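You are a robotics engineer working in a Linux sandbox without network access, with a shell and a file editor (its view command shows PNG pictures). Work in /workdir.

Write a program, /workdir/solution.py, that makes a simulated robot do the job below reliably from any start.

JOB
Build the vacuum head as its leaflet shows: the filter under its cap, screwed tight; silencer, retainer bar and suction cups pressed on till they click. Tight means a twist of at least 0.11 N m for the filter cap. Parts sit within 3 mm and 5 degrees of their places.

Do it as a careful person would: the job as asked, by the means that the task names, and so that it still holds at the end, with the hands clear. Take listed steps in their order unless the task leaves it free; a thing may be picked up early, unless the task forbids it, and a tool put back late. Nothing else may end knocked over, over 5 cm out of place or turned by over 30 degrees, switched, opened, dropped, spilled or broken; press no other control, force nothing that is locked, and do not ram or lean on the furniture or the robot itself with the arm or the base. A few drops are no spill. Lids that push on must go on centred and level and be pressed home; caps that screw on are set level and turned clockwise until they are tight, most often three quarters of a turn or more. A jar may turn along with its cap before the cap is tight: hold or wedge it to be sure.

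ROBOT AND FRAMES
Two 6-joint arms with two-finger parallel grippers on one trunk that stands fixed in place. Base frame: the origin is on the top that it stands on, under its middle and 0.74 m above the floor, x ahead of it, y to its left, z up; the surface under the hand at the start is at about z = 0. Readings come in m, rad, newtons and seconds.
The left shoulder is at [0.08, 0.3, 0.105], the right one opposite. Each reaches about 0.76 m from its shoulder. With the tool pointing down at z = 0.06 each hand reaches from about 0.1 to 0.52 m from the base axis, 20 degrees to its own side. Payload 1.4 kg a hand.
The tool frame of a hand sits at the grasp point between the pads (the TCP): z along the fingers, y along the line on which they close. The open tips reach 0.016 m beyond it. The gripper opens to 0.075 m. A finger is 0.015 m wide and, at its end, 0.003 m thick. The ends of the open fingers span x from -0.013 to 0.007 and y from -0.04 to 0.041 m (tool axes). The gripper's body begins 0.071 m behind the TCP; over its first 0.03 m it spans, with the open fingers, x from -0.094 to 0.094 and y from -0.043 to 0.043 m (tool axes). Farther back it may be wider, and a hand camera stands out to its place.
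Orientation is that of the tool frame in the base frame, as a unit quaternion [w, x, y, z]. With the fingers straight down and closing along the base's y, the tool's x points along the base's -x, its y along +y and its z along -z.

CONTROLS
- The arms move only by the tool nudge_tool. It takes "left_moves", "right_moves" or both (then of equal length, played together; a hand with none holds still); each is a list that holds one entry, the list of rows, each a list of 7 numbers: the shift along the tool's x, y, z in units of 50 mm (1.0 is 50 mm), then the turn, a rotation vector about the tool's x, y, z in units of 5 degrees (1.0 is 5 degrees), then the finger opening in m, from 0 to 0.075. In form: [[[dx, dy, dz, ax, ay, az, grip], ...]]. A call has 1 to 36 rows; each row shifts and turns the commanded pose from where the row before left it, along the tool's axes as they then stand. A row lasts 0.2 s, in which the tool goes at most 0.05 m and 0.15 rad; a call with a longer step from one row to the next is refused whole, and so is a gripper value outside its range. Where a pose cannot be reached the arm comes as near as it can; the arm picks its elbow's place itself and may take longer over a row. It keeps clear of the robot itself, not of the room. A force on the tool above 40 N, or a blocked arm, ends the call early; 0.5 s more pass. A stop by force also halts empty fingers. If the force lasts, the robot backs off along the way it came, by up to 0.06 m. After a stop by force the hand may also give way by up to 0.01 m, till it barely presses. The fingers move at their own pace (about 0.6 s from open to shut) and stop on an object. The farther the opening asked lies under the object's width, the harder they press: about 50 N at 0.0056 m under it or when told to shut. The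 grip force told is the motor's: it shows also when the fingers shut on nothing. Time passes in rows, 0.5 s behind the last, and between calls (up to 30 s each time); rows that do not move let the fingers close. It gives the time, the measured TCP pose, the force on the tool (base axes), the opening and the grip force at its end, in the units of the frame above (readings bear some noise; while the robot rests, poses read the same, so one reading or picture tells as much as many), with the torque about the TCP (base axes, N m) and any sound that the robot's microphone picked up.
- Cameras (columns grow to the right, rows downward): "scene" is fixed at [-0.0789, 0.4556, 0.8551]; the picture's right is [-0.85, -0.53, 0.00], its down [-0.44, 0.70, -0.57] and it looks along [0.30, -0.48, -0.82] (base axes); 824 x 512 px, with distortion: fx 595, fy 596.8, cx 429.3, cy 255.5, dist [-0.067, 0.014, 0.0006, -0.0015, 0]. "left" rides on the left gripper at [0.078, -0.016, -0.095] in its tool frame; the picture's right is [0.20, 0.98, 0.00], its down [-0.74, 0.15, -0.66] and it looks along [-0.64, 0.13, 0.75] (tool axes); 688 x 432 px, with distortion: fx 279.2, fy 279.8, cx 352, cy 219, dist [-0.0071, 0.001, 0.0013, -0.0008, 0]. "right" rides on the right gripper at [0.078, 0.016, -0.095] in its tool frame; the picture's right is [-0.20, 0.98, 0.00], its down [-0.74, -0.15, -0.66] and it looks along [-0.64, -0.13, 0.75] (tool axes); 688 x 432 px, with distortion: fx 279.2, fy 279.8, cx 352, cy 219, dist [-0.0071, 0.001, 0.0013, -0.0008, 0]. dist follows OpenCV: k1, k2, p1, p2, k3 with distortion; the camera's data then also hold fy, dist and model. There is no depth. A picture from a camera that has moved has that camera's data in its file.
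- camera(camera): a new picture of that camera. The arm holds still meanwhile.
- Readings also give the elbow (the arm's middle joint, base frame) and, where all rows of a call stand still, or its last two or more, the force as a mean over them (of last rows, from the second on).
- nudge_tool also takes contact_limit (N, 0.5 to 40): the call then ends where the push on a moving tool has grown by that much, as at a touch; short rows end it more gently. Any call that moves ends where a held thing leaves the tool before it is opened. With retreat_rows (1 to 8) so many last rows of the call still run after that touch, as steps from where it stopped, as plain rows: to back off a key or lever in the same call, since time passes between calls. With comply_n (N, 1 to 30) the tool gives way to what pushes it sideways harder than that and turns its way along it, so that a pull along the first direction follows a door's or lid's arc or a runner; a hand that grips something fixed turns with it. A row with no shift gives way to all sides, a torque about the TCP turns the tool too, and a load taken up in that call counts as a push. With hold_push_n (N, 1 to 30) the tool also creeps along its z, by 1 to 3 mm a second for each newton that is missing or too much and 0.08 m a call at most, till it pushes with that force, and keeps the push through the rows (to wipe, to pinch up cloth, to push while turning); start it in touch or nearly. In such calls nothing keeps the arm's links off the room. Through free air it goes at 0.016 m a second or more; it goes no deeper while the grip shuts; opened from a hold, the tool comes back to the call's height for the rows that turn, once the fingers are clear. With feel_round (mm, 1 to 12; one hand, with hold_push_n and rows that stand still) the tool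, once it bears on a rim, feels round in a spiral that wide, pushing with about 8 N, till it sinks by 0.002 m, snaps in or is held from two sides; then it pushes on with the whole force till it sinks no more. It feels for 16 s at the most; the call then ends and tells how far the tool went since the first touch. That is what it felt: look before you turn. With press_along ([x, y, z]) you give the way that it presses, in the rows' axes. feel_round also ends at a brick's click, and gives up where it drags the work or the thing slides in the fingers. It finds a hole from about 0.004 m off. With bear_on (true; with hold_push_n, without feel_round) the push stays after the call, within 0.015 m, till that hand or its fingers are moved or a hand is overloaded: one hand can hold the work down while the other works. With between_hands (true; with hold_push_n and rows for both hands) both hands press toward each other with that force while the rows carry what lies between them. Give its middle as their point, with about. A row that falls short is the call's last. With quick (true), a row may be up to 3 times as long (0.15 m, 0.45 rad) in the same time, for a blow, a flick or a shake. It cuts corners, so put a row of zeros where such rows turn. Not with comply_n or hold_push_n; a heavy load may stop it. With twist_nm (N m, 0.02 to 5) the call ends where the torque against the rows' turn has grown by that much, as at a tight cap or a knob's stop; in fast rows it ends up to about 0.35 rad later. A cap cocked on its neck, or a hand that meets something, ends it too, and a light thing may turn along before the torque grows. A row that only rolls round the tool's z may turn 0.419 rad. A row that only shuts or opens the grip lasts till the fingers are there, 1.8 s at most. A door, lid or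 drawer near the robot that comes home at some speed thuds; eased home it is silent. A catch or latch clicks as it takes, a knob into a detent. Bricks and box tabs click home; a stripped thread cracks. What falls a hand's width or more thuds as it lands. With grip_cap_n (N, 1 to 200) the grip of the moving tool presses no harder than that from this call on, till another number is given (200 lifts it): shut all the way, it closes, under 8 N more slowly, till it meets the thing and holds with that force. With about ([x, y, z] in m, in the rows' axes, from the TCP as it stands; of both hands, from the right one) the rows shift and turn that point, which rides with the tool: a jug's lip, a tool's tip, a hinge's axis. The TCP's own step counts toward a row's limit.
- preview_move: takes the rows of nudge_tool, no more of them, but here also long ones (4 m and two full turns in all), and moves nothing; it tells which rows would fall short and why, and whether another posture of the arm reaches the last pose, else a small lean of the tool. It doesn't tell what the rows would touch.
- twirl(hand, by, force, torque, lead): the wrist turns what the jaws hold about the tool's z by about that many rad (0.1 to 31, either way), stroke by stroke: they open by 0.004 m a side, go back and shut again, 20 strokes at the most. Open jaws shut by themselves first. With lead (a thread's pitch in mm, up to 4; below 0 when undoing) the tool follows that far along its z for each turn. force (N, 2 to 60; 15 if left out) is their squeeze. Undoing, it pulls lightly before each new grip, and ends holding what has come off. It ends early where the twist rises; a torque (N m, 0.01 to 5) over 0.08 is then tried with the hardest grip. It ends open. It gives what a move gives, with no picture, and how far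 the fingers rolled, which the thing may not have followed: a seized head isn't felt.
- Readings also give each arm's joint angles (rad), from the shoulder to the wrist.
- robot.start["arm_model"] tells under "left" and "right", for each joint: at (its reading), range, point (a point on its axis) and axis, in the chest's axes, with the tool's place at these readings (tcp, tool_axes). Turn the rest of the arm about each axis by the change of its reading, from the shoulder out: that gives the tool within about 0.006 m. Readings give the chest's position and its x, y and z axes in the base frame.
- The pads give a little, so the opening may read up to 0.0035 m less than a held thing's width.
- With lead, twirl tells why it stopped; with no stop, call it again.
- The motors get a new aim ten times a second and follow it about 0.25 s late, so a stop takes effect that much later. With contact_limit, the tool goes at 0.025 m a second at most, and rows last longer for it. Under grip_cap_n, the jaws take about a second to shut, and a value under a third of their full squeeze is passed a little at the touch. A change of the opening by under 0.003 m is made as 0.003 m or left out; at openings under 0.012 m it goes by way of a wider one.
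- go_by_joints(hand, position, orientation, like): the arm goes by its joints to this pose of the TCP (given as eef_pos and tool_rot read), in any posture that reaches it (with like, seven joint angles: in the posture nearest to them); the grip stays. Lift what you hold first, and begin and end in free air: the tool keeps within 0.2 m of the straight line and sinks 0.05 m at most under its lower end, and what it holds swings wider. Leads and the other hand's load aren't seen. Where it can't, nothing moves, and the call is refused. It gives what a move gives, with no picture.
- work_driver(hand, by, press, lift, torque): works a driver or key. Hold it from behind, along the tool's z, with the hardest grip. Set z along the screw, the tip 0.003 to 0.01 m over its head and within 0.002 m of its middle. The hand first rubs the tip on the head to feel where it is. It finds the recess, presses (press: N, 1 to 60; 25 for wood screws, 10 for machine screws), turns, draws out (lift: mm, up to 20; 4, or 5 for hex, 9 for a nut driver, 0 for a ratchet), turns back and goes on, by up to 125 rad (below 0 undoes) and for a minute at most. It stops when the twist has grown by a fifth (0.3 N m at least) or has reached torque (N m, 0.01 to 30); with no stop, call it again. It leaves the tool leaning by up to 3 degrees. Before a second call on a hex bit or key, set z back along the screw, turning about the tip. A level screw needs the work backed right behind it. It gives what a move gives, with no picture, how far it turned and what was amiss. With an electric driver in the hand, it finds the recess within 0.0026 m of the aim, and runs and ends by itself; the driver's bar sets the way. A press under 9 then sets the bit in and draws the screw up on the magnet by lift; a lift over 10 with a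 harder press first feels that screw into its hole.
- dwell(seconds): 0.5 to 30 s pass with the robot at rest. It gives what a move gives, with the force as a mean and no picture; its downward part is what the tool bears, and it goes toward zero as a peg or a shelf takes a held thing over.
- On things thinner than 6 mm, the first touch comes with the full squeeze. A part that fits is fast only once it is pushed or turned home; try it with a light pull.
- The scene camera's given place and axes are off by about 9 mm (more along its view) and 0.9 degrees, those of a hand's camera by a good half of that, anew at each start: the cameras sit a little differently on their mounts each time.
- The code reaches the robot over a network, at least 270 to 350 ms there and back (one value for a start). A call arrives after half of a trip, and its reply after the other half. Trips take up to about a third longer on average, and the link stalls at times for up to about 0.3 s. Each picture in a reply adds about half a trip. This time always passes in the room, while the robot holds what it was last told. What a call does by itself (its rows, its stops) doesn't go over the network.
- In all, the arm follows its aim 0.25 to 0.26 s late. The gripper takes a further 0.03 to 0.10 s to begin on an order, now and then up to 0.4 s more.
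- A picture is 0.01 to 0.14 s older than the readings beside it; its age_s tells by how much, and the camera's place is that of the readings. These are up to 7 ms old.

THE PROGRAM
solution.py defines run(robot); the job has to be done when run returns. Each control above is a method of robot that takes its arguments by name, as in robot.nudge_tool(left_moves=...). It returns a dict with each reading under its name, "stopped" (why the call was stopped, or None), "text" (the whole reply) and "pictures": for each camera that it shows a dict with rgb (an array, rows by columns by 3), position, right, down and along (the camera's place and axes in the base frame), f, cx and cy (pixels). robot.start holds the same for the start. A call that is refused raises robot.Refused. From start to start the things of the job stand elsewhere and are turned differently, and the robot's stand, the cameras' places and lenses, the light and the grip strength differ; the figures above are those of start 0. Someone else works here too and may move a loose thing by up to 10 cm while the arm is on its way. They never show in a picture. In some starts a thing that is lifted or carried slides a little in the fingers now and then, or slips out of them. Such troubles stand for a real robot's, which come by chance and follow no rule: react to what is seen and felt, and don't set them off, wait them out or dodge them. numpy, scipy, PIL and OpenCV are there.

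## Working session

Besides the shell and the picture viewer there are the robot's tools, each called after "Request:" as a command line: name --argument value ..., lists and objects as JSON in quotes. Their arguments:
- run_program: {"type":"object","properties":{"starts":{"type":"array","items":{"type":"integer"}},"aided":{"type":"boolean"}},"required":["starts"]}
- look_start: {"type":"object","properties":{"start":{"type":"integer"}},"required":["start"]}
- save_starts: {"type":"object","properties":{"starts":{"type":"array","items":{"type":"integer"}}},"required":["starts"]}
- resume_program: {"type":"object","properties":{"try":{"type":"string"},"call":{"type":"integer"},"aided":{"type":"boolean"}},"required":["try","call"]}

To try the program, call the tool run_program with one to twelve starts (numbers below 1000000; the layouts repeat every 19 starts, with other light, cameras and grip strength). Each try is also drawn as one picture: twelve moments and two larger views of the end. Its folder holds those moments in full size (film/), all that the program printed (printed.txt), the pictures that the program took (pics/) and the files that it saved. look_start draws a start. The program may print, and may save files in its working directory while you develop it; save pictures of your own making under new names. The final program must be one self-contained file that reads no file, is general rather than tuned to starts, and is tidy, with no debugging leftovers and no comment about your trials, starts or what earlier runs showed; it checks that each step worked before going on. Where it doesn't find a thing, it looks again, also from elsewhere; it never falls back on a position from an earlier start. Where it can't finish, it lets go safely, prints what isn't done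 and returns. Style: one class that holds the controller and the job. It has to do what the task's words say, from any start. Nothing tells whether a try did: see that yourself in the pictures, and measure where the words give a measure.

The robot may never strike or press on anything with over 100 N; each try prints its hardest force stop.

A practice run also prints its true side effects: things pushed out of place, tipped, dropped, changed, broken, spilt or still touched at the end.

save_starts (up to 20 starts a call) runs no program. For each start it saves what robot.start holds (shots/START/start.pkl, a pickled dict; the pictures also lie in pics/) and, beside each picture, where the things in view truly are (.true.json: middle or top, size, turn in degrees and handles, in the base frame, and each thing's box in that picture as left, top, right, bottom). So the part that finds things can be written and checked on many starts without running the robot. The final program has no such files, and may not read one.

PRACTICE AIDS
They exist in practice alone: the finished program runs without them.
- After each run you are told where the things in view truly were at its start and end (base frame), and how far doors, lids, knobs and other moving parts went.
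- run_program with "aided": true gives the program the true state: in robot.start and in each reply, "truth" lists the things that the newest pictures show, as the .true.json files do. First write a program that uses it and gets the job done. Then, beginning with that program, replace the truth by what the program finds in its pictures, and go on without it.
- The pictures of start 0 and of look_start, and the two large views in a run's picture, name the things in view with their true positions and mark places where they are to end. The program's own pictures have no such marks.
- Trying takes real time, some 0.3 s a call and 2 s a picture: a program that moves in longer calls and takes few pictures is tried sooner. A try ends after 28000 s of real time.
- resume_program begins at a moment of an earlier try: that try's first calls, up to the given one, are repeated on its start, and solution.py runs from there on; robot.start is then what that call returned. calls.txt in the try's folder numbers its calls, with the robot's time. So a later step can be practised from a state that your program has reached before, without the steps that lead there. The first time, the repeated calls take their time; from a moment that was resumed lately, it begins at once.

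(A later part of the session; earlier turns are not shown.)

Request:
run_program --starts '[295,296,297,298,299,300,301,302,303,304]' --aided false

```text
start 295: the program ran to its end; ended at 2094 s after 1051 calls; force stops 0; side effects: none; picture: runs/046_start295/film.png
truly, at the start (base frame, m): vacuum head body middle [0.346, 0.015, 0.039], turned -18.0 degrees; cup stem middle [0.198, 0.167, 0.027], turned -159.0 degrees; cup stem middle [0.327, 0.345, 0.02], turned 56.0 degrees; cup stem middle [0.351, 0.137, 0.008], turned -126.0 degrees; cup stem middle [0.295, 0.397, 0.008], turned -12.0 degrees; air filter middle [0.378, -0.321, 0.017], turned 113.0 degrees; retainer bar middle [0.32, 0.258, 0.02], turned -96.0 degrees; suction cup middle [0.323, -0.219, 0.02], turned 41.0 degrees; suction cup middle [0.278, -0.144, 0.02], turned -148.0 degrees; suction cup middle [0.266, -0.31, 0.02], turned -117.0 degrees; suction cup middle [0.361, -0.08, 0.012], turned -137.0 degrees; filter cap middle [0.418, -0.245, 0.017], turned -16.0 degrees; silencer middle [0.216, -0.101, 0.01], turned 82.0 degrees; stem board middle [0.285, 0.262, 0.013], turned -96.0 degrees; cup board middle [0.29, -0.22, 0.01], turned -90.0 degrees; teal t-shirt middle [0.365, -0.481, 0.011], its own corners (two of the hem, then the upper outer ends) [[0.485, -0.457, 0.013], [0.483, -0.522, 0.009], [0.397, -0.551, 0.009], [0.398, -0.408, 0.011]], the middle of its top edge [0.49, -0.478, 0.008], 28% lying open
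truly, at the end (base frame, m): vacuum head body middle [0.346, 0.015, 0.039], turned -18.0 degrees; retainer bar middle [0.336, -0.014, 0.075], turned 162.0 degrees; suction cup middle [0.323, -0.01, 0.107], turned 22.0 degrees; suction cup middle [0.349, -0.019, 0.107], turned 163.0 degrees; suction cup middle [0.296, -0.001, 0.107], turned -136.0 degrees; suction cup middle [0.376, -0.027, 0.107], turned -37.0 degrees; filter cap middle [0.321, 0.056, 0.086], turned -18.0 degrees; silencer middle [0.393, 0.032, 0.077], turned -139.0 degrees; yellow t-shirt middle [0.315, 0.519, 0.011], its own corners (two of the hem, then the upper outer ends) [[0.435, 0.543, 0.013], [0.433, 0.478, 0.009], [0.347, 0.449, 0.009], [0.348, 0.592, 0.011]], the middle of its top edge [0.44, 0.522, 0.008], 27% lying open; teal t-shirt middle [0.365, -0.481, 0.011], its own corners (two of the hem, then the upper outer ends) [[0.485, -0.457, 0.013], [0.483, -0.522, 0.009], [0.397, -0.551, 0.009], [0.398, -0.408, 0.011]], the middle of its top edge [0.49, -0.478, 0.008], 28% lying open; stem board middle [0.285, 0.262, 0.013], turned -96.0 degrees; cup board middle [0.29, -0.22, 0.01], turned -90.0 degrees; backup pack leaflet middle [0.621, 0.452, 0.133], turned -90.0 degrees; box leaflet middle [0.621, -0.412, 0.133], turned -90.0 degrees
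stem: it slipped out of the fingers
stem: no hand can get at it
retainer bar: it is no longer there
The vacuum head is built.

start 296: the program ran to its end; ended at 1545 s after 774 calls; force stops 0; side effects: none; picture: runs/046_start296/film.png
truly, at the start (base frame, m): vacuum head body middle [0.369, 0.054, 0.039], turned 14.0 degrees; cup stem middle [0.305, 0.336, 0.026], turned -104.0 degrees; cup stem middle [0.358, 0.206, 0.027], turned 84.0 degrees; cup stem middle [0.261, 0.288, 0.037], turned 85.0 degrees; cup stem middle [0.318, 0.214, 0.035], turned 117.0 degrees; air filter middle [0.255, -0.205, 0.025], turned -26.0 degrees; retainer bar middle [0.327, 0.305, 0.02], turned -97.0 degrees; suction cup middle [0.373, -0.215, 0.012], turned 150.0 degrees; suction cup middle [0.38, -0.079, 0.012], turned 15.0 degrees; suction cup middle [0.442, -0.291, 0.012], turned 82.0 degrees; suction cup middle [0.262, -0.242, 0.02], turned 90.0 degrees; silencer middle [0.343, -0.317, 0.01], turned 121.0 degrees; stem board middle [0.291, 0.309, 0.013], turned -95.0 degrees; teal t-shirt middle [0.365, -0.431, 0.011], its own corners (two of the hem, then the upper outer ends) [[0.485, -0.407, 0.013], [0.483, -0.472, 0.009], [0.397, -0.501, 0.009], [0.398, -0.358, 0.011]], the middle of its top edge [0.49, -0.428, 0.008], 28% lying open; cup board middle [0.29, -0.17, 0.01], turned -90.0 degrees; box leaflet middle [0.621, -0.362, 0.133], turned -90.0 degrees
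truly, at the end (base frame, m): vacuum head body middle [0.369, 0.054, 0.039], turned 14.0 degrees; cup stem middle [0.417, 0.034, 0.076], turned 177.0 degrees; cup stem middle [0.39, 0.027, 0.076], turned -34.0 degrees; cup stem middle [0.362, 0.02, 0.076], turned 145.0 degrees; cup stem middle [0.336, 0.014, 0.076], turned -78.0 degrees; retainer bar middle [0.376, 0.023, 0.075], turned 13.0 degrees; suction cup middle [0.362, 0.02, 0.107], turned 164.0 degrees; suction cup middle [0.336, 0.014, 0.107], turned 77.0 degrees; suction cup middle [0.417, 0.034, 0.107], turned 98.0 degrees; suction cup middle [0.39, 0.027, 0.107], turned 105.0 degrees; filter cap middle [0.326, 0.075, 0.086], turned 31.0 degrees; silencer middle [0.4, 0.093, 0.077], turned -168.0 degrees; stem board middle [0.291, 0.309, 0.013], turned -95.0 degrees; teal t-shirt middle [0.365, -0.431, 0.011], its own corners (two of the hem, then the upper outer ends) [[0.485, -0.407, 0.013], [0.483, -0.472, 0.009], [0.397, -0.501, 0.009], [0.398, -0.358, 0.011]], the middle of its top edge [0.49, -0.428, 0.008], 27% lying open; yellow t-shirt middle [0.315, 0.569, 0.011], its own corners (two of the hem, then the upper outer ends) [[0.435, 0.593, 0.013], [0.433, 0.528, 0.009], [0.347, 0.499, 0.009], [0.348, 0.642, 0.011]], the middle of its top edge [0.44, 0.572, 0.008], 27% lying open; cup board middle [0.289, -0.17, 0.01], turned -90.0 degrees
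stem: the fingers did not get hold of it
stem: it has shifted in the fingers
The vacuum head is built.

start 297: the program ran to its end; ended at 1326 s after 705 calls; force stops 0; side effects: none; picture: runs/046_start297/film.png
truly, at the start (base frame, m): vacuum head body middle [0.232, -0.091, 0.039], turned 0.0 degrees; cup stem middle [0.243, 0.176, 0.037], turned 57.0 degrees; cup stem middle [0.171, 0.05, 0.008], turned 139.0 degrees; air filter middle [0.276, -0.297, 0.025], turned 90.0 degrees; retainer bar middle [0.31, 0.161, 0.02], turned -126.0 degrees; suction cup middle [0.203, -0.201, 0.012], turned 67.0 degrees; suction cup middle [0.228, -0.441, 0.012], turned 80.0 degrees; suction cup middle [0.246, -0.222, 0.02], turned 87.0 degrees; suction cup middle [0.208, -0.332, 0.02], turned 111.0 degrees; filter cap middle [0.335, -0.334, 0.016], turned 13.0 degrees; silencer middle [0.345, -0.244, 0.01], turned -13.0 degrees; backup pack leaflet middle [0.571, 0.352, 0.133], turned -90.0 degrees; cup board middle [0.24, -0.32, 0.01], turned -90.0 degrees; stem board middle [0.279, 0.181, 0.013], turned -123.0 degrees; yellow t-shirt middle [0.265, 0.419, 0.011], its own corners (two of the hem, then the upper outer ends) [[0.385, 0.443, 0.013], [0.383, 0.378, 0.009], [0.297, 0.349, 0.009], [0.298, 0.492, 0.011]], the middle of its top edge [0.39, 0.422, 0.008], 27% lying open; box leaflet middle [0.571, -0.512, 0.133], turned -90.0 degrees
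truly, at the end (base frame, m): vacuum head body middle [0.232, -0.091, 0.039], turned 0.0 degrees; cup stem middle [0.218, -0.123, 0.076], turned -62.0 degrees; cup stem middle [0.246, -0.122, 0.076], turned -45.0 degrees; cup stem middle [0.19, -0.122, 0.076], turned 133.0 degrees; cup stem middle [0.274, -0.122, 0.076], turned -104.0 degrees; retainer bar middle [0.232, -0.122, 0.075], turned 0.0 degrees; suction cup middle [0.274, -0.122, 0.107], turned -59.0 degrees; suction cup middle [0.246, -0.122, 0.107], turned 142.0 degrees; suction cup middle [0.19, -0.122, 0.108], turned 115.0 degrees; suction cup middle [0.218, -0.123, 0.107], turned 142.0 degrees; filter cap middle [0.195, -0.061, 0.086], turned -135.0 degrees; silencer middle [0.271, -0.06, 0.077], turned 62.0 degrees; yellow t-shirt middle [0.265, 0.419, 0.011], its own corners (two of the hem, then the upper outer ends) [[0.385, 0.443, 0.013], [0.383, 0.378, 0.009], [0.297, 0.349, 0.009], [0.298, 0.492, 0.011]], the middle of its top edge [0.39, 0.422, 0.008], 27% lying open; cup board middle [0.24, -0.32, 0.01], turned -90.0 degrees; teal t-shirt middle [0.315, -0.581, 0.011], its own corners (two of the hem, then the upper outer ends) [[0.435, -0.557, 0.013], [0.433, -0.622, 0.009], [0.347, -0.651, 0.009], [0.348, -0.508, 0.011]], the middle of its top edge [0.44, -0.578, 0.008], 28% lying open; stem board middle [0.28, 0.181, 0.013], turned -123.0 degrees
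The vacuum head is built.

start 298: the program ran to its end; ended at 1401 s after 698 calls; force stops 0; side effects: none; picture: runs/046_start298/film.png
truly, at the start (base frame, m): vacuum head body middle [0.205, -0.027, 0.039], turned 86.0 degrees; cup stem middle [0.182, 0.097, 0.027], turned 93.0 degrees; cup stem middle [0.293, 0.259, 0.027], turned -42.0 degrees; cup stem middle [0.27, 0.317, 0.035], turned 29.0 degrees; air filter middle [0.28, -0.291, 0.025], turned 74.0 degrees; retainer bar middle [0.244, 0.223, 0.02], turned -99.0 degrees; suction cup middle [0.206, -0.18, 0.02], turned 126.0 degrees; suction cup middle [0.328, -0.209, 0.012], turned 77.0 degrees; suction cup middle [0.307, -0.151, 0.012], turned 101.0 degrees; suction cup middle [0.239, -0.304, 0.02], turned -160.0 degrees; filter cap middle [0.149, -0.161, 0.017], turned 86.0 degrees; silencer middle [0.309, -0.385, 0.01], turned 30.0 degrees; backup pack leaflet middle [0.571, 0.402, 0.133], turned -90.0 degrees; cup board middle [0.24, -0.27, 0.01], turned -90.0 degrees; box leaflet middle [0.571, -0.462, 0.133], turned -90.0 degrees; stem board middle [0.21, 0.229, 0.013], turned -99.0 degrees
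truly, at the end (base frame, m): vacuum head body middle [0.205, -0.027, 0.039], turned 86.0 degrees; cup stem middle [0.233, -0.071, 0.076], turned -1.0 degrees; cup stem middle [0.239, 0.012, 0.076], turned -99.0 degrees; cup stem middle [0.237, -0.016, 0.076], turned -31.0 degrees; cup stem middle [0.235, -0.043, 0.076], turned 9.0 degrees; retainer bar middle [0.236, -0.03, 0.075], turned -94.0 degrees; suction cup middle [0.235, -0.043, 0.107], turned 121.0 degrees; suction cup middle [0.239, 0.012, 0.107], turned 170.0 degrees; suction cup middle [0.233, -0.071, 0.107], turned 6.0 degrees; suction cup middle [0.237, -0.016, 0.107], turned -32.0 degrees; filter cap middle [0.172, -0.061, 0.086], turned -154.0 degrees; silencer middle [0.177, 0.015, 0.077], turned -34.0 degrees; yellow t-shirt middle [0.265, 0.469, 0.011], its own corners (two of the hem, then the upper outer ends) [[0.385, 0.493, 0.013], [0.383, 0.428, 0.009], [0.297, 0.399, 0.009], [0.298, 0.542, 0.011]], the middle of its top edge [0.39, 0.472, 0.008], 27% lying open; teal t-shirt middle [0.315, -0.531, 0.011], its own corners (two of the hem, then the upper outer ends) [[0.435, -0.507, 0.013], [0.433, -0.572, 0.009], [0.347, -0.601, 0.009], [0.348, -0.458, 0.011]], the middle of its top edge [0.44, -0.528, 0.008], 28% lying open; cup board middle [0.24, -0.27, 0.01], turned -90.0 degrees; stem board middle [0.21, 0.229, 0.013], turned -99.0 degrees
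filter cap: the way is blocked
The vacuum head is built.

start 299: the program ran to its end; ended at 1539 s after 794 calls; force stops 0; side effects: none; picture: runs/046_start299/film.png
truly, at the start (base frame, m): vacuum head body middle [0.36, -0.068, 0.039], turned 10.0 degrees; cup stem middle [0.38, 0.188, 0.027], turned 30.0 degrees; cup stem middle [0.325, 0.253, 0.035], turned -146.0 degrees; cup stem middle [0.274, 0.269, 0.027], turned -7.0 degrees; cup stem middle [0.35, 0.044, 0.027], turned 41.0 degrees; air filter middle [0.375, -0.405, 0.017], turned 145.0 degrees; retainer bar middle [0.337, 0.154, 0.02], turned -93.0 degrees; suction cup middle [0.351, -0.345, 0.02], turned 89.0 degrees; suction cup middle [0.318, -0.203, 0.012], turned -89.0 degrees; suction cup middle [0.279, -0.278, 0.02], turned 27.0 degrees; suction cup middle [0.287, -0.442, 0.012], turned 57.0 degrees; filter cap middle [0.27, -0.375, 0.025], turned 55.0 degrees; silencer middle [0.399, -0.188, 0.01], turned -159.0 degrees; cup board middle [0.29, -0.32, 0.01], turned -90.0 degrees; yellow t-shirt middle [0.315, 0.419, 0.011], its own corners (two of the hem, then the upper outer ends) [[0.435, 0.443, 0.013], [0.433, 0.378, 0.009], [0.347, 0.349, 0.009], [0.348, 0.492, 0.011]], the middle of its top edge [0.44, 0.422, 0.008], 27% lying open; stem board middle [0.302, 0.156, 0.013], turned -93.0 degrees
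truly, at the end (base frame, m): vacuum head body middle [0.36, -0.068, 0.039], turned 10.0 degrees; cup stem middle [0.407, -0.091, 0.076], turned 41.0 degrees; cup stem middle [0.38, -0.096, 0.076], turned 44.0 degrees; cup stem middle [0.352, -0.101, 0.076], turned -35.0 degrees; retainer bar middle [0.366, -0.099, 0.075], turned 10.0 degrees; suction cup middle [0.324, -0.106, 0.107], turned 100.0 degrees; suction cup middle [0.407, -0.091, 0.107], turned 177.0 degrees; suction cup middle [0.38, -0.096, 0.107], turned 38.0 degrees; suction cup middle [0.352, -0.101, 0.107], turned -21.0 degrees; filter cap middle [0.32, -0.044, 0.086], turned 144.0 degrees; silencer middle [0.394, -0.03, 0.077], turned -112.0 degrees; yellow t-shirt middle [0.315, 0.419, 0.011], its own corners (two of the hem, then the upper outer ends) [[0.435, 0.443, 0.013], [0.433, 0.378, 0.009], [0.347, 0.349, 0.009], [0.348, 0.492, 0.011]], the middle of its top edge [0.44, 0.422, 0.008], 27% lying open; cup board middle [0.29, -0.32, 0.01], turned -90.0 degrees; teal t-shirt middle [0.365, -0.581, 0.011], its own corners (two of the hem, then the upper outer ends) [[0.485, -0.557, 0.013], [0.483, -0.622, 0.009], [0.397, -0.651, 0.009], [0.398, -0.508, 0.011]], the middle of its top edge [0.49, -0.578, 0.008], 28% lying open; stem board middle [0.302, 0.156, 0.013], turned -93.0 degrees; backup pack leaflet middle [0.621, 0.352, 0.133], turned -90.0 degrees
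filter cap: it slipped out of the fingers
The vacuum head is built.

start 300: the program ran to its end; ended at 1675 s after 817 calls; force stops 0; side effects: none; picture: runs/046_start300/film.png
truly, at the start (base frame, m): vacuum head body middle [0.206, 0.128, 0.039], turned 88.0 degrees; cup stem middle [0.212, 0.432, 0.037], turned 90.0 degrees; cup stem middle [0.293, 0.245, 0.027], turned -165.0 degrees; cup stem middle [0.303, 0.466, 0.027], turned -93.0 degrees; cup stem middle [0.221, 0.253, 0.027], turned 71.0 degrees; air filter middle [0.25, -0.065, 0.025], turned -163.0 degrees; retainer bar middle [0.275, 0.36, 0.02], turned -90.0 degrees; suction cup middle [0.127, -0.003, 0.012], turned -127.0 degrees; suction cup middle [0.246, -0.024, 0.02], turned 139.0 degrees; suction cup middle [0.304, 0.0, 0.012], turned 151.0 degrees; suction cup middle [0.332, -0.153, 0.012], turned -50.0 degrees; filter cap middle [0.236, -0.146, 0.025], turned -177.0 degrees; teal t-shirt middle [0.315, -0.381, 0.011], its own corners (two of the hem, then the upper outer ends) [[0.435, -0.357, 0.013], [0.433, -0.422, 0.009], [0.347, -0.451, 0.009], [0.348, -0.308, 0.011]], the middle of its top edge [0.44, -0.378, 0.008], 28% lying open; box leaflet middle [0.571, -0.312, 0.133], turned -90.0 degrees; stem board middle [0.24, 0.36, 0.013], turned -90.0 degrees; vacuum head leaflet middle [0.571, 0.12, 0.133], turned -90.0 degrees
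truly, at the end (base frame, m): vacuum head body middle [0.206, 0.128, 0.039], turned 87.0 degrees; cup stem middle [0.236, 0.113, 0.076], turned 13.0 degrees; cup stem middle [0.235, 0.085, 0.076], turned 118.0 degrees; cup stem middle [0.237, 0.141, 0.076], turned -168.0 degrees; cup stem middle [0.238, 0.169, 0.076], turned 43.0 degrees; retainer bar middle [0.237, 0.127, 0.075], turned -92.0 degrees; suction cup middle [0.238, 0.169, 0.107], turned 77.0 degrees; suction cup middle [0.236, 0.113, 0.107], turned 167.0 degrees; suction cup middle [0.235, 0.085, 0.107], turned 121.0 degrees; suction cup middle [0.237, 0.141, 0.107], turned -154.0 degrees; filter cap middle [0.173, 0.094, 0.086], turned -93.0 degrees; silencer middle [0.177, 0.17, 0.077], turned -19.0 degrees; stem board middle [0.24, 0.36, 0.013], turned -90.0 degrees; teal t-shirt middle [0.315, -0.381, 0.011], its own corners (two of the hem, then the upper outer ends) [[0.435, -0.357, 0.013], [0.433, -0.422, 0.009], [0.347, -0.451, 0.009], [0.348, -0.308, 0.011]], the middle of its top edge [0.44, -0.378, 0.008], 28% lying open; yellow t-shirt middle [0.265, 0.619, 0.011], its own corners (two of the hem, then the upper outer ends) [[0.385, 0.643, 0.013], [0.383, 0.578, 0.009], [0.297, 0.549, 0.009], [0.298, 0.692, 0.011]], the middle of its top edge [0.39, 0.622, 0.008], 27% lying open; cup board middle [0.24, -0.12, 0.01], turned -90.0 degrees
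filter cap: it is no longer there
The vacuum head is built.

start 301: the program ran to its end; ended at 1369 s after 753 calls; force stops 0; side effects: none; picture: runs/046_start301/film.png
truly, at the start (base frame, m): vacuum head body middle [0.369, 0.008, 0.039], turned -143.0 degrees; cup stem middle [0.377, 0.297, 0.027], turned -72.0 degrees; cup stem middle [0.295, 0.358, 0.035], turned -3.0 degrees; cup stem middle [0.372, 0.189, 0.027], turned -149.0 degrees; cup stem middle [0.247, 0.153, 0.027], turned -149.0 degrees; air filter middle [0.379, -0.262, 0.017], turned -11.0 degrees; retainer bar middle [0.325, 0.26, 0.02], turned -90.0 degrees; suction cup middle [0.253, -0.34, 0.012], turned 149.0 degrees; suction cup middle [0.359, -0.308, 0.02], turned -123.0 degrees; suction cup middle [0.199, -0.127, 0.012], turned 110.0 degrees; filter cap middle [0.304, -0.211, 0.025], turned 133.0 degrees; silencer middle [0.356, -0.186, 0.018], turned -156.0 degrees; stem board middle [0.29, 0.26, 0.013], turned -90.0 degrees; cup board middle [0.29, -0.22, 0.01], turned -90.0 degrees; teal t-shirt middle [0.365, -0.481, 0.011], its own corners (two of the hem, then the upper outer ends) [[0.485, -0.457, 0.013], [0.483, -0.522, 0.009], [0.397, -0.551, 0.009], [0.398, -0.408, 0.011]], the middle of its top edge [0.49, -0.478, 0.008], 28% lying open; box leaflet middle [0.621, -0.412, 0.133], turned -90.0 degrees
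truly, at the end (base frame, m): vacuum head body middle [0.369, 0.009, 0.039], turned -143.0 degrees; cup stem middle [0.317, 0.008, 0.076], turned 70.0 degrees; cup stem middle [0.384, 0.059, 0.076], turned 6.0 degrees; cup stem middle [0.339, 0.025, 0.076], turned 9.0 degrees; cup stem middle [0.362, 0.042, 0.076], turned -5.0 degrees; retainer bar middle [0.35, 0.033, 0.075], turned 37.0 degrees; suction cup middle [0.362, 0.042, 0.107], turned -82.0 degrees; suction cup middle [0.339, 0.025, 0.107], turned 111.0 degrees; suction cup middle [0.317, 0.008, 0.107], turned -115.0 degrees; suction cup middle [0.384, 0.059, 0.107], turned 62.0 degrees; filter cap middle [0.417, 0.005, 0.086], turned 35.0 degrees; silencer middle [0.356, -0.04, 0.077], turned -174.0 degrees; yellow t-shirt middle [0.315, 0.519, 0.011], its own corners (two of the hem, then the upper outer ends) [[0.435, 0.543, 0.013], [0.433, 0.478, 0.009], [0.347, 0.449, 0.009], [0.348, 0.592, 0.011]], the middle of its top edge [0.44, 0.522, 0.008], 27% lying open; stem board middle [0.29, 0.26, 0.013], turned -90.0 degrees; teal t-shirt middle [0.365, -0.481, 0.011], its own corners (two of the hem, then the upper outer ends) [[0.485, -0.457, 0.013], [0.483, -0.522, 0.009], [0.397, -0.551, 0.009], [0.398, -0.408, 0.011]], the middle of its top edge [0.49, -0.478, 0.008], 28% lying open; cup board middle [0.29, -0.22, 0.01], turned -90.0 degrees
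The vacuum head is built.

start 302: the program ran to its end; ended at 2081 s after 1046 calls; force stops 0; side effects: none; picture: runs/046_start302/film.png
truly, at the start (base frame, m): vacuum head body middle [0.343, 0.001, 0.039], turned -150.0 degrees; cup stem middle [0.26, 0.378, 0.027], turned -75.0 degrees; cup stem middle [0.377, 0.144, 0.027], turned 40.0 degrees; cup stem middle [0.318, 0.142, 0.027], turned -58.0 degrees; cup stem middle [0.319, 0.369, 0.027], turned -67.0 degrees; air filter middle [0.272, -0.308, 0.025], turned 98.0 degrees; retainer bar middle [0.325, 0.26, 0.02], turned -90.0 degrees; suction cup middle [0.277, -0.141, 0.02], turned -65.0 degrees; suction cup middle [0.199, -0.121, 0.012], turned 161.0 degrees; suction cup middle [0.285, -0.261, 0.02], turned -92.0 degrees; suction cup middle [0.348, -0.34, 0.012], turned 71.0 degrees; filter cap middle [0.388, -0.327, 0.017], turned -75.0 degrees; silencer middle [0.381, -0.234, 0.01], turned 130.0 degrees; stem board middle [0.29, 0.26, 0.013], turned -90.0 degrees; cup board middle [0.29, -0.22, 0.01], turned -90.0 degrees; teal t-shirt middle [0.365, -0.481, 0.011], its own corners (two of the hem, then the upper outer ends) [[0.485, -0.457, 0.013], [0.483, -0.522, 0.009], [0.397, -0.551, 0.009], [0.398, -0.408, 0.011]], the middle of its top edge [0.49, -0.478, 0.008], 28% lying open
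truly, at the end (base frame, m): vacuum head body middle [0.343, 0.001, 0.039], turned -150.0 degrees; cup stem middle [0.364, 0.048, 0.076], turned -164.0 degrees; cup stem middle [0.34, 0.035, 0.076], turned -77.0 degrees; cup stem middle [0.315, 0.021, 0.076], turned 102.0 degrees; cup stem middle [0.291, 0.007, 0.076], turned 91.0 degrees; retainer bar middle [0.328, 0.028, 0.075], turned 30.0 degrees; suction cup middle [0.364, 0.048, 0.107], turned -169.0 degrees; suction cup middle [0.34, 0.035, 0.107], turned -139.0 degrees; suction cup middle [0.315, 0.021, 0.107], turned -75.0 degrees; suction cup middle [0.291, 0.007, 0.107], turned -172.0 degrees; filter cap middle [0.39, -0.008, 0.086], turned 138.0 degrees; silencer middle [0.324, -0.046, 0.077], turned -179.0 degrees; yellow t-shirt middle [0.315, 0.519, 0.011], its own corners (two of the hem, then the upper outer ends) [[0.435, 0.543, 0.013], [0.433, 0.478, 0.009], [0.347, 0.449, 0.009], [0.348, 0.592, 0.011]], the middle of its top edge [0.44, 0.522, 0.008], 27% lying open; teal t-shirt middle [0.365, -0.481, 0.011], its own corners (two of the hem, then the upper outer ends) [[0.485, -0.457, 0.013], [0.483, -0.522, 0.009], [0.397, -0.551, 0.009], [0.398, -0.408, 0.011]], the middle of its top edge [0.49, -0.478, 0.008], 28% lying open; stem board middle [0.29, 0.26, 0.013], turned -90.0 degrees; cup board middle [0.29, -0.22, 0.01], turned -90.0 degrees
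filter: it slipped out of the fingers
filter: the fingers did not get hold of it
filter cap: it does not show in the fingers
suction cup: it does not show in the fingers
suction cup: it does not show in the fingers
suction cup: it does not show in the fingers
The vacuum head is built.

start 303: the program ran to its end; ended at 4396 s after 2213 calls; force stops 0; side effects: none; picture: runs/046_start303/film.png
truly, at the start (base frame, m): vacuum head body middle [0.172, 0.01, 0.039], turned -173.0 degrees; cup stem middle [0.276, 0.306, 0.027], turned -84.0 degrees; cup stem middle [0.192, 0.164, 0.035], turned -145.0 degrees; cup stem middle [0.143, 0.111, 0.008], turned 177.0 degrees; cup stem middle [0.267, 0.155, 0.027], turned 34.0 degrees; air filter middle [0.202, -0.097, 0.009], turned 0.0 degrees; retainer bar middle [0.225, 0.26, 0.02], turned -90.0 degrees; suction cup middle [0.223, -0.246, 0.02], turned 115.0 degrees; suction cup middle [0.236, -0.335, 0.012], turned -77.0 degrees; suction cup middle [0.122, -0.111, 0.012], turned -139.0 degrees; suction cup middle [0.177, -0.268, 0.02], turned -80.0 degrees; filter cap middle [0.411, -0.195, 0.017], turned -2.0 degrees; silencer middle [0.203, -0.197, 0.018], turned -162.0 degrees; box leaflet middle [0.521, -0.412, 0.133], turned -90.0 degrees; backup pack leaflet middle [0.521, 0.452, 0.133], turned -90.0 degrees; stem board middle [0.19, 0.26, 0.013], turned -90.0 degrees
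truly, at the end (base frame, m): vacuum head body middle [0.172, 0.011, 0.039], turned -173.0 degrees; cup stem middle [0.127, 0.036, 0.076], turned -112.0 degrees; cup stem middle [0.21, 0.047, 0.076], turned -124.0 degrees; retainer bar middle [0.168, 0.041, 0.075], turned -172.0 degrees; suction cup middle [0.21, 0.047, 0.107], turned 155.0 degrees; suction cup middle [0.154, 0.039, 0.107], turned -110.0 degrees; suction cup middle [0.182, 0.043, 0.107], turned 100.0 degrees; suction cup middle [0.403, -0.45, 0.01], turned 167.0 degrees; filter cap middle [0.212, -0.016, 0.086], turned 4.0 degrees; silencer middle [0.136, -0.025, 0.077], turned -72.0 degrees; teal t-shirt middle [0.265, -0.481, 0.011], its own corners (two of the hem, then the upper outer ends) [[0.385, -0.457, 0.013], [0.383, -0.522, 0.009], [0.297, -0.551, 0.009], [0.298, -0.408, 0.011]], the middle of its top edge [0.39, -0.478, 0.008], 28% lying open; yellow t-shirt middle [0.215, 0.519, 0.011], its own corners (two of the hem, then the upper outer ends) [[0.335, 0.543, 0.013], [0.333, 0.478, 0.009], [0.247, 0.449, 0.009], [0.248, 0.592, 0.011]], the middle of its top edge [0.34, 0.522, 0.008], 27% lying open; stem board middle [0.19, 0.26, 0.013], turned -90.0 degrees; cup board middle [0.19, -0.22, 0.01], turned -90.0 degrees; backup pack leaflet middle [0.521, 0.452, 0.133], turned -90.0 degrees; box leaflet middle [0.528, -0.412, 0.133], turned -91.0 degrees
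stem: it slipped out of the fingers
suction cup: it does not show in the fingers
suction cup: it does not show in the fingers
suction cup: it does not show in the fingers
suction cup: it slipped out of the fingers
suction cup: the fingers did not get hold of it
suction cup: it is no longer there
suction cup: the fingers did not get hold of it
suction cup: it is nowhere to be seen
suction cup: it is nowhere to be seen
suction cup: it is nowhere to be seen
suction cup: it is nowhere to be seen
suction cup: it is nowhere to be seen
suction cup: it is nowhere to be seen
suction cup: it is nowhere to be seen
suction cup: it is nowhere to be seen
suction cup: it is nowhere to be seen
suction cup: it is nowhere to be seen
Not done: suction cup

start 304: the program ran to its end; ended at 1498 s after 752 calls; force stops 0; side effects: none; picture: runs/046_start304/film.png
truly, at the start (base frame, m): vacuum head body middle [0.314, 0.008, 0.039], turned -6.0 degrees; cup stem middle [0.156, 0.168, 0.027], turned -162.0 degrees; cup stem middle [0.264, 0.373, 0.027], turned -146.0 degrees; cup stem middle [0.33, 0.185, 0.027], turned 172.0 degrees; cup stem middle [0.209, 0.141, 0.027], turned 53.0 degrees; air filter middle [0.166, -0.107, 0.017], turned 59.0 degrees; retainer bar middle [0.275, 0.26, 0.02], turned -90.0 degrees; suction cup middle [0.246, -0.334, 0.012], turned 97.0 degrees; suction cup middle [0.293, -0.102, 0.012], turned -73.0 degrees; suction cup middle [0.221, -0.22, 0.02], turned -141.0 degrees; suction cup middle [0.274, -0.203, 0.02], turned 91.0 degrees; filter cap middle [0.321, -0.252, 0.022], turned -3.0 degrees; silencer middle [0.354, -0.19, 0.01], turned -161.0 degrees; stem board middle [0.24, 0.26, 0.013], turned -90.0 degrees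; box leaflet middle [0.571, -0.412, 0.133], turned -90.0 degrees; cup board middle [0.24, -0.22, 0.01], turned -90.0 degrees
truly, at the end (base frame, m): vacuum head body middle [0.314, 0.008, 0.039], turned -6.0 degrees; cup stem middle [0.269, -0.018, 0.076], turned 44.0 degrees; cup stem middle [0.353, -0.027, 0.076], turned -76.0 degrees; cup stem middle [0.297, -0.021, 0.076], turned -160.0 degrees; cup stem middle [0.325, -0.024, 0.076], turned 47.0 degrees; retainer bar middle [0.311, -0.023, 0.075], turned -6.0 degrees; suction cup middle [0.297, -0.021, 0.107], turned 20.0 degrees; suction cup middle [0.353, -0.027, 0.107], turned -36.0 degrees; suction cup middle [0.325, -0.024, 0.107], turned 170.0 degrees; suction cup middle [0.269, -0.019, 0.107], turned -33.0 degrees; filter cap middle [0.282, 0.042, 0.086], turned 176.0 degrees; silencer middle [0.357, 0.034, 0.077], turned 76.0 degrees; yellow t-shirt middle [0.265, 0.519, 0.011], its own corners (two of the hem, then the upper outer ends) [[0.385, 0.543, 0.013], [0.383, 0.478, 0.009], [0.297, 0.449, 0.009], [0.298, 0.592, 0.011]], the middle of its top edge [0.39, 0.522, 0.008], 27% lying open; teal t-shirt middle [0.315, -0.481, 0.011], its own corners (two of the hem, then the upper outer ends) [[0.435, -0.457, 0.013], [0.433, -0.522, 0.009], [0.347, -0.551, 0.009], [0.348, -0.408, 0.011]], the middle of its top edge [0.44, -0.478, 0.008], 28% lying open; stem board middle [0.24, 0.26, 0.013], turned -90.0 degrees; cup board middle [0.24, -0.22, 0.01], turned -90.0 degrees
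retainer bar: it slipped out of the fingers
The vacuum head is built.
```

```bash
cd /workdir; ls runs/046_start303 runs/046_start303/film; ls runs/046_start303/pics | wc -l; ls runs/046_start303/pics | sed -n '1,12p'; python3 - <<'E'
for run in ('303','302'):
    L=[l.split() for l in open('runs/046_start%s/calls.txt'%run)]
    code={'nudge_tool':'n','preview_move':'p','camera':'C'}
    s=''.join(code.get(l[3],'?') for l in L)
    print(run)
    for i in range(0,min(len(s),1400),100): print(i+1,L[i][1],s[i:i+100])
E
```

```text
runs/046_start303:
calls.txt
film
film.png
pics
printed.txt
solution.py

runs/046_start303/film:
00_0s.png
01_89s.png
02_162s.png
03_375s.png
04_737s.png
05_1032s.png
06_1421s.png
07_1748s.png
08_2470s.png
09_3395s.png
10_3770s.png
11_4396s.png
1214
000_left.json
000_left.png
000_right.json
000_right.png
000_scene.json
000_scene.png
007_left.json
007_left.png
010_left.json
010_left.png
014_left.json
014_left.png
303
1 1.5 nnnpnCpnCpnCpnCpnCpnCpnCpnCpnCpnCpnCpnnpnCpnCpnCpnCpnCpnCpnCpnCpnCpnCpnCpnCpnCpnCpnCpnCpnCpnpnCpnCpn
101 171.3 CpnCpnCpnCnpnCnnnnpnnpnCCnnnnnpnpnnpnCCnCCnCCnnnnnnnnCCpnnpnCnnnnpnnpnCCnnnnnpnpnnpnCCnCCnnnnnnnnnnn
201 405.6 nnnCCpnnpnCnnnnnnnnnnnnnnnnnnnnnnnnnnnnnnnnnnnnnnnnnnnnnnnnnnnnpnCCpnnpnCnnnnpnnpnCCnCCnCCnCCnnnnnCC
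301 649.8 nnnnnCCnCCnCCnnnnnnnpnpnnnnCCpnnpnCnnnnpnnpnCCnCCnCCnnnnnnnnnCCpnnpnCnnnnpnnpnCCnCCnnnnnnnnnCCpnnpnn
401 843.5 CnnnnpnnnpnCpnCpnCpnCpnCpnCpnCpnCpnCpnCpnnpnCpnCpnCpnCpnCpnCpnCpnCpnCpnCpnnpnCnnnnpnnpnCCnnnnnpnpnnp
501 1048.9 nCCnCCnnnnnnnnnCCpnnpnCnnnnpnnnpnCCnnnnnpnpnnpnCCnnnnnpnpnnpnCCnCCnCCnnnnnnnnnnCCpnnpnCnnnnpnnpnCCnC
601 1282.5 CnnnnnnnnnnnnnnpnpnpnnnnCCpnnpnCnnnnpnnpnCCnCCnCCnCCnnnnpnpnpnpnnnnCCpnnpnCnnnnpnnpnCCpnpnnpnCCpnpnn
701 1461.0 pnCCpnpnnnnnpnnpnCpnCpnCpnCpnCpnCpnCpnCpnCpnCpnCpnnpnCpnCpnCpnCpnCpnCpnCpnCpnCpnCpnCnpnCnnnnpnnnpnCC
801 1662.8 nCCnCCnCCnnnnpnpnpnnnnCCpnnpnCnnnnpnnpnCCnCCnnnpnpnpnpnnnnCCpnnpnCnnnnpnnpnnpnCpnCpnCpnCpnCpnCpnCpnC
901 1818.4 pnCpnCpnnpnCpnCpnCpnCpnCpnCpnCpnCpnCpnCnpnCnnnnpnnpnCpnCpnCpnCpnCpnCpnCpnCpnCpnCpnCpnnpnCpnCpnCpnCpn
1001 1997.9 CpnCpnCpnCpnCpnCpnCnpnCpnnpnCpnCpnCpnCpnCpnCpnCpnCpnCpnCpnCpnnpnCpnCpnCpnCpnCpnCpnCpnCpnCpnCnpnCnnnn
1101 2209.9 pnnpnCpnCpnCpnCpnCpnCpnCpnCpnCpnCpnCpnnpnCpnCpnCpnCpnCpnCpnCpnCpnCpnCpnCpnnpnCpnCpnCpnCpnCpnCpnCpnCp
1201 2391.0 nCpnCpnCpnnCpnCpnCpnCpnnCpnCpnnpnCpnCpnCpnCpnCpnCpnCpnCpnCpnCpnCpnnCpnCpnCpnCpnnCpnCpnnpnCpnCpnCpnCp
1301 2587.8 nCpnCpnCpnCpnCpnnCpnCpnCpnCpnCpnnpnCpnCpnCpnCpnCpnCpnCpnCpnCpnnCpnCpnCpnCpnCpnnpnCpnCpnCpnCpnCpnCpnC
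302
1 1.5 nnnpnCpnCpnCpnCpnCpnCpnCpnCpnCpnCpnCpnnpnCpnCpnCpnCpnCpnCpnCpnCpnCpnCpnCpnCpnCpnCpnCpnCpnCpnCpnCpnpn
101 171.6 CpnCpnCpnCpnCpnCpnCpnCpnnpnCnnnnpnnpnnpnCpnCpnCpnCpnCpnCpnCpnCpnCpnCpnnpnCpnCpnCpnCpnCpnCpnCpnCpnCpn
201 361.0 CpnnpnCnnnnnpnCpnCpnCpnCpnCpnCpnCpnCpnCpnCpnCpnnpnCpnCpnCpnCpnCpnCpnCpnCpnCpnCpnCnpnCnnnnpnnpnCCnnnn
301 594.0 npnpnnpnCCnCCnCCnCCnCCnCCnnnnnnnnCCpnnpnCnnnnpnnpnCCnCCnCCnnnnnnnnnnnnCCnCCnCCpnpnnpnCCnCCnCCnCCnCCn
401 774.7 nnnnnnnnnnCCnnnnnnnCCnCCnCCnCCnCCnnnnnnnnnnnnnnCCpnnpnCnnnnnnnnnnnnnnnnnnnnnnnnnnnnnnnnnnnnnnnnnnnnn
501 1004.2 nnnnnnnnnnnnnpnCCpnnpnCnnnnpnnpnCCnCCnCCnnnnnnnpnpnnnnCCpnnpnCnnnnpnnpnCCnCCnnnnnnnnnnCCpnnpnCnnnnpn
601 1235.0 npnCCnCCnCCnnnnnnnnnCCpnnpnCnnnnpnnpnCCnCCnCCnCCnCCnCCnnnnnnnnnCCpnnpnCnnnnpnnpnCCnCCnCCnnnnnnnnnnCC
701 1431.0 pnnpnnCnnnnpnnnpnCCnCCnCCnCCnCCnnnnnnnnnnnnnnpnpnpnpnnnnCCpnnpnCnnnnpnnnpnCCnCCnCCnCCnCCnnnnpnpnpnnn
801 1616.6 nCCpnnpnCnnnnpnnpnCCnCCnCCnnnnpnpnpnnnnCCpnnpnCnnnnpnnpnCCpnpnnpnCCpnpnnpnCCpnpnnnnpnnpnCpnCpnCpnCpn
901 1803.6 CpnCpnCpnCpnCpnnpnCpnCpnCpnCpnCpnCpnCpnCpnCpnCnpnCnnnnpnnpnCCnCCnCCnnnnpnpnpnnnnCCpnnpnCnnnnpnnpnCCn
1001 2009.8 nnnnpnpnnpnCCnCCnCCnnnnpnpnpnnnnCCCCCCCCCCpnpn
```

View /workdir/runs/046_start303/film.png

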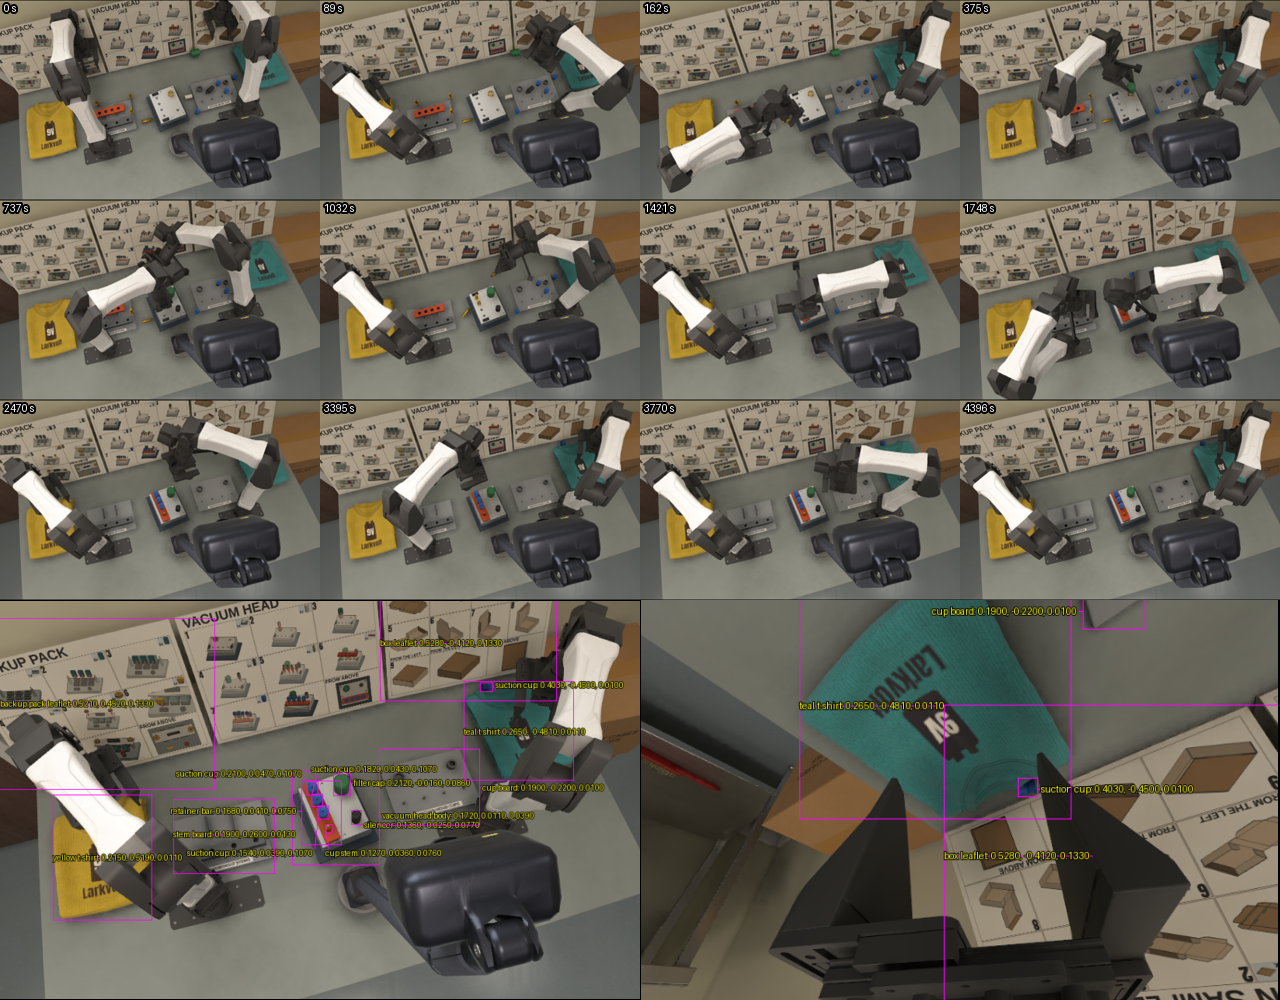

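```bash
cd /workdir && ls runs/046_start303/pics | grep png | awk -F_ '$1>=670 && $1<=706 || $1>=862 && $1<=876 || $1>=938&&$1<=948 || $1>=1018&&$1<=1026 || $1>=1092&&$1<=1100' | tr '\n' ' '; echo; ls runs/046_start302/pics | grep png | awk -F_ '$1>=845 && $1<=880' | tr '\n' ' '; cat mont.py
```

```text
1020_left.png 1024_left.png 1092_left.png 1095_left.png 1098_left.png 679_left.png 680_right.png 686_right.png 697_right.png 698_left.png 700_right.png 701_left.png 703_right.png 704_left.png 706_right.png 862_left.png 864_right.png 865_left.png 867_right.png 868_left.png 939_left.png 942_left.png 945_left.png 948_left.png 
845_left.png 846_right.png 861_left.png 862_right.png 868_left.png 878_left.png 879_right.png import sys,cv2,numpy as np,os
# usage: mont.py out cols scale files...
out,cols,sc=sys.argv[1],int(sys.argv[2]),float(sys.argv[3])
ims=[]
for f in sys.argv[4:]:
    rot=f.endswith('@'); f=f.rstrip('@')
    im=cv2.imread(f)
    if rot: im=np.ascontiguousarray(im[::-1,::-1])
    im=cv2.resize(im,None,fx=sc,fy=sc,interpolation=cv2.INTER_CUBIC if sc>1 else cv2.INTER_AREA)
    cv2.putText(im,os.path.basename(f)[:-4],(4,14),0,0.45,(0,0,255),1)
    ims.append(im)
h=max(i.shape[0] for i in ims); w=max(i.shape[1] for i in ims)
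ims=[cv2.copyMakeBorder(i,0,h-i.shape[0],0,w-i.shape[1],0) for i in ims]
while len(ims)%cols: ims.append(np.zeros_like(ims[0]))
cv2.imwrite(out,np.vstack([np.hstack(ims[i:i+cols]) for i in range(0,len(ims),cols)]))
```

```bash
cd /workdir && cat > t87.py <<'E'
import sys,os,subprocess
out=[]
for spec in sys.argv[3:]:
    run,cs=spec.split(':'); d='runs/'+run
    cams=[int(l.split()[0]) for l in open(d+'/calls.txt') if l.split()[3]=='camera']
    pics=sorted([f for f in os.listdir(d+'/pics') if f.endswith('.png') and not f.startswith('000')],key=lambda f:int(f.split('_')[0]))
    assert len(cams)==len(pics),(len(cams),len(pics))
    M=dict(zip(cams,pics))
    for r in cs.split(','):
        lo,hi=(r.split('-')*2)[:2]
        for c in range(int(lo),int(hi)+1):
            if c in M: out.append(d+'/pics/'+M[c]+'@'); print(run,c,M[c])
subprocess.run(['python3','mont.py','tmp/m.png',sys.argv[1],sys.argv[2]]+out)
E
python3 t87.py 3 0.9 046_start303:672-704 046_start302:845-876
```

```text
046_start303 675 730_right.png
046_start303 685 741_right.png
046_start303 686 742_left.png
046_start303 694 750_right.png
046_start303 695 751_left.png
046_start303 703 759_right.png
046_start303 704 760_left.png
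046_start302 847 907_right.png
046_start302 857 917_right.png
046_start302 858 918_left.png
046_start302 866 926_right.png
046_start302 867 927_left.png
046_start302 875 935_right.png
046_start302 876 936_left.png
```

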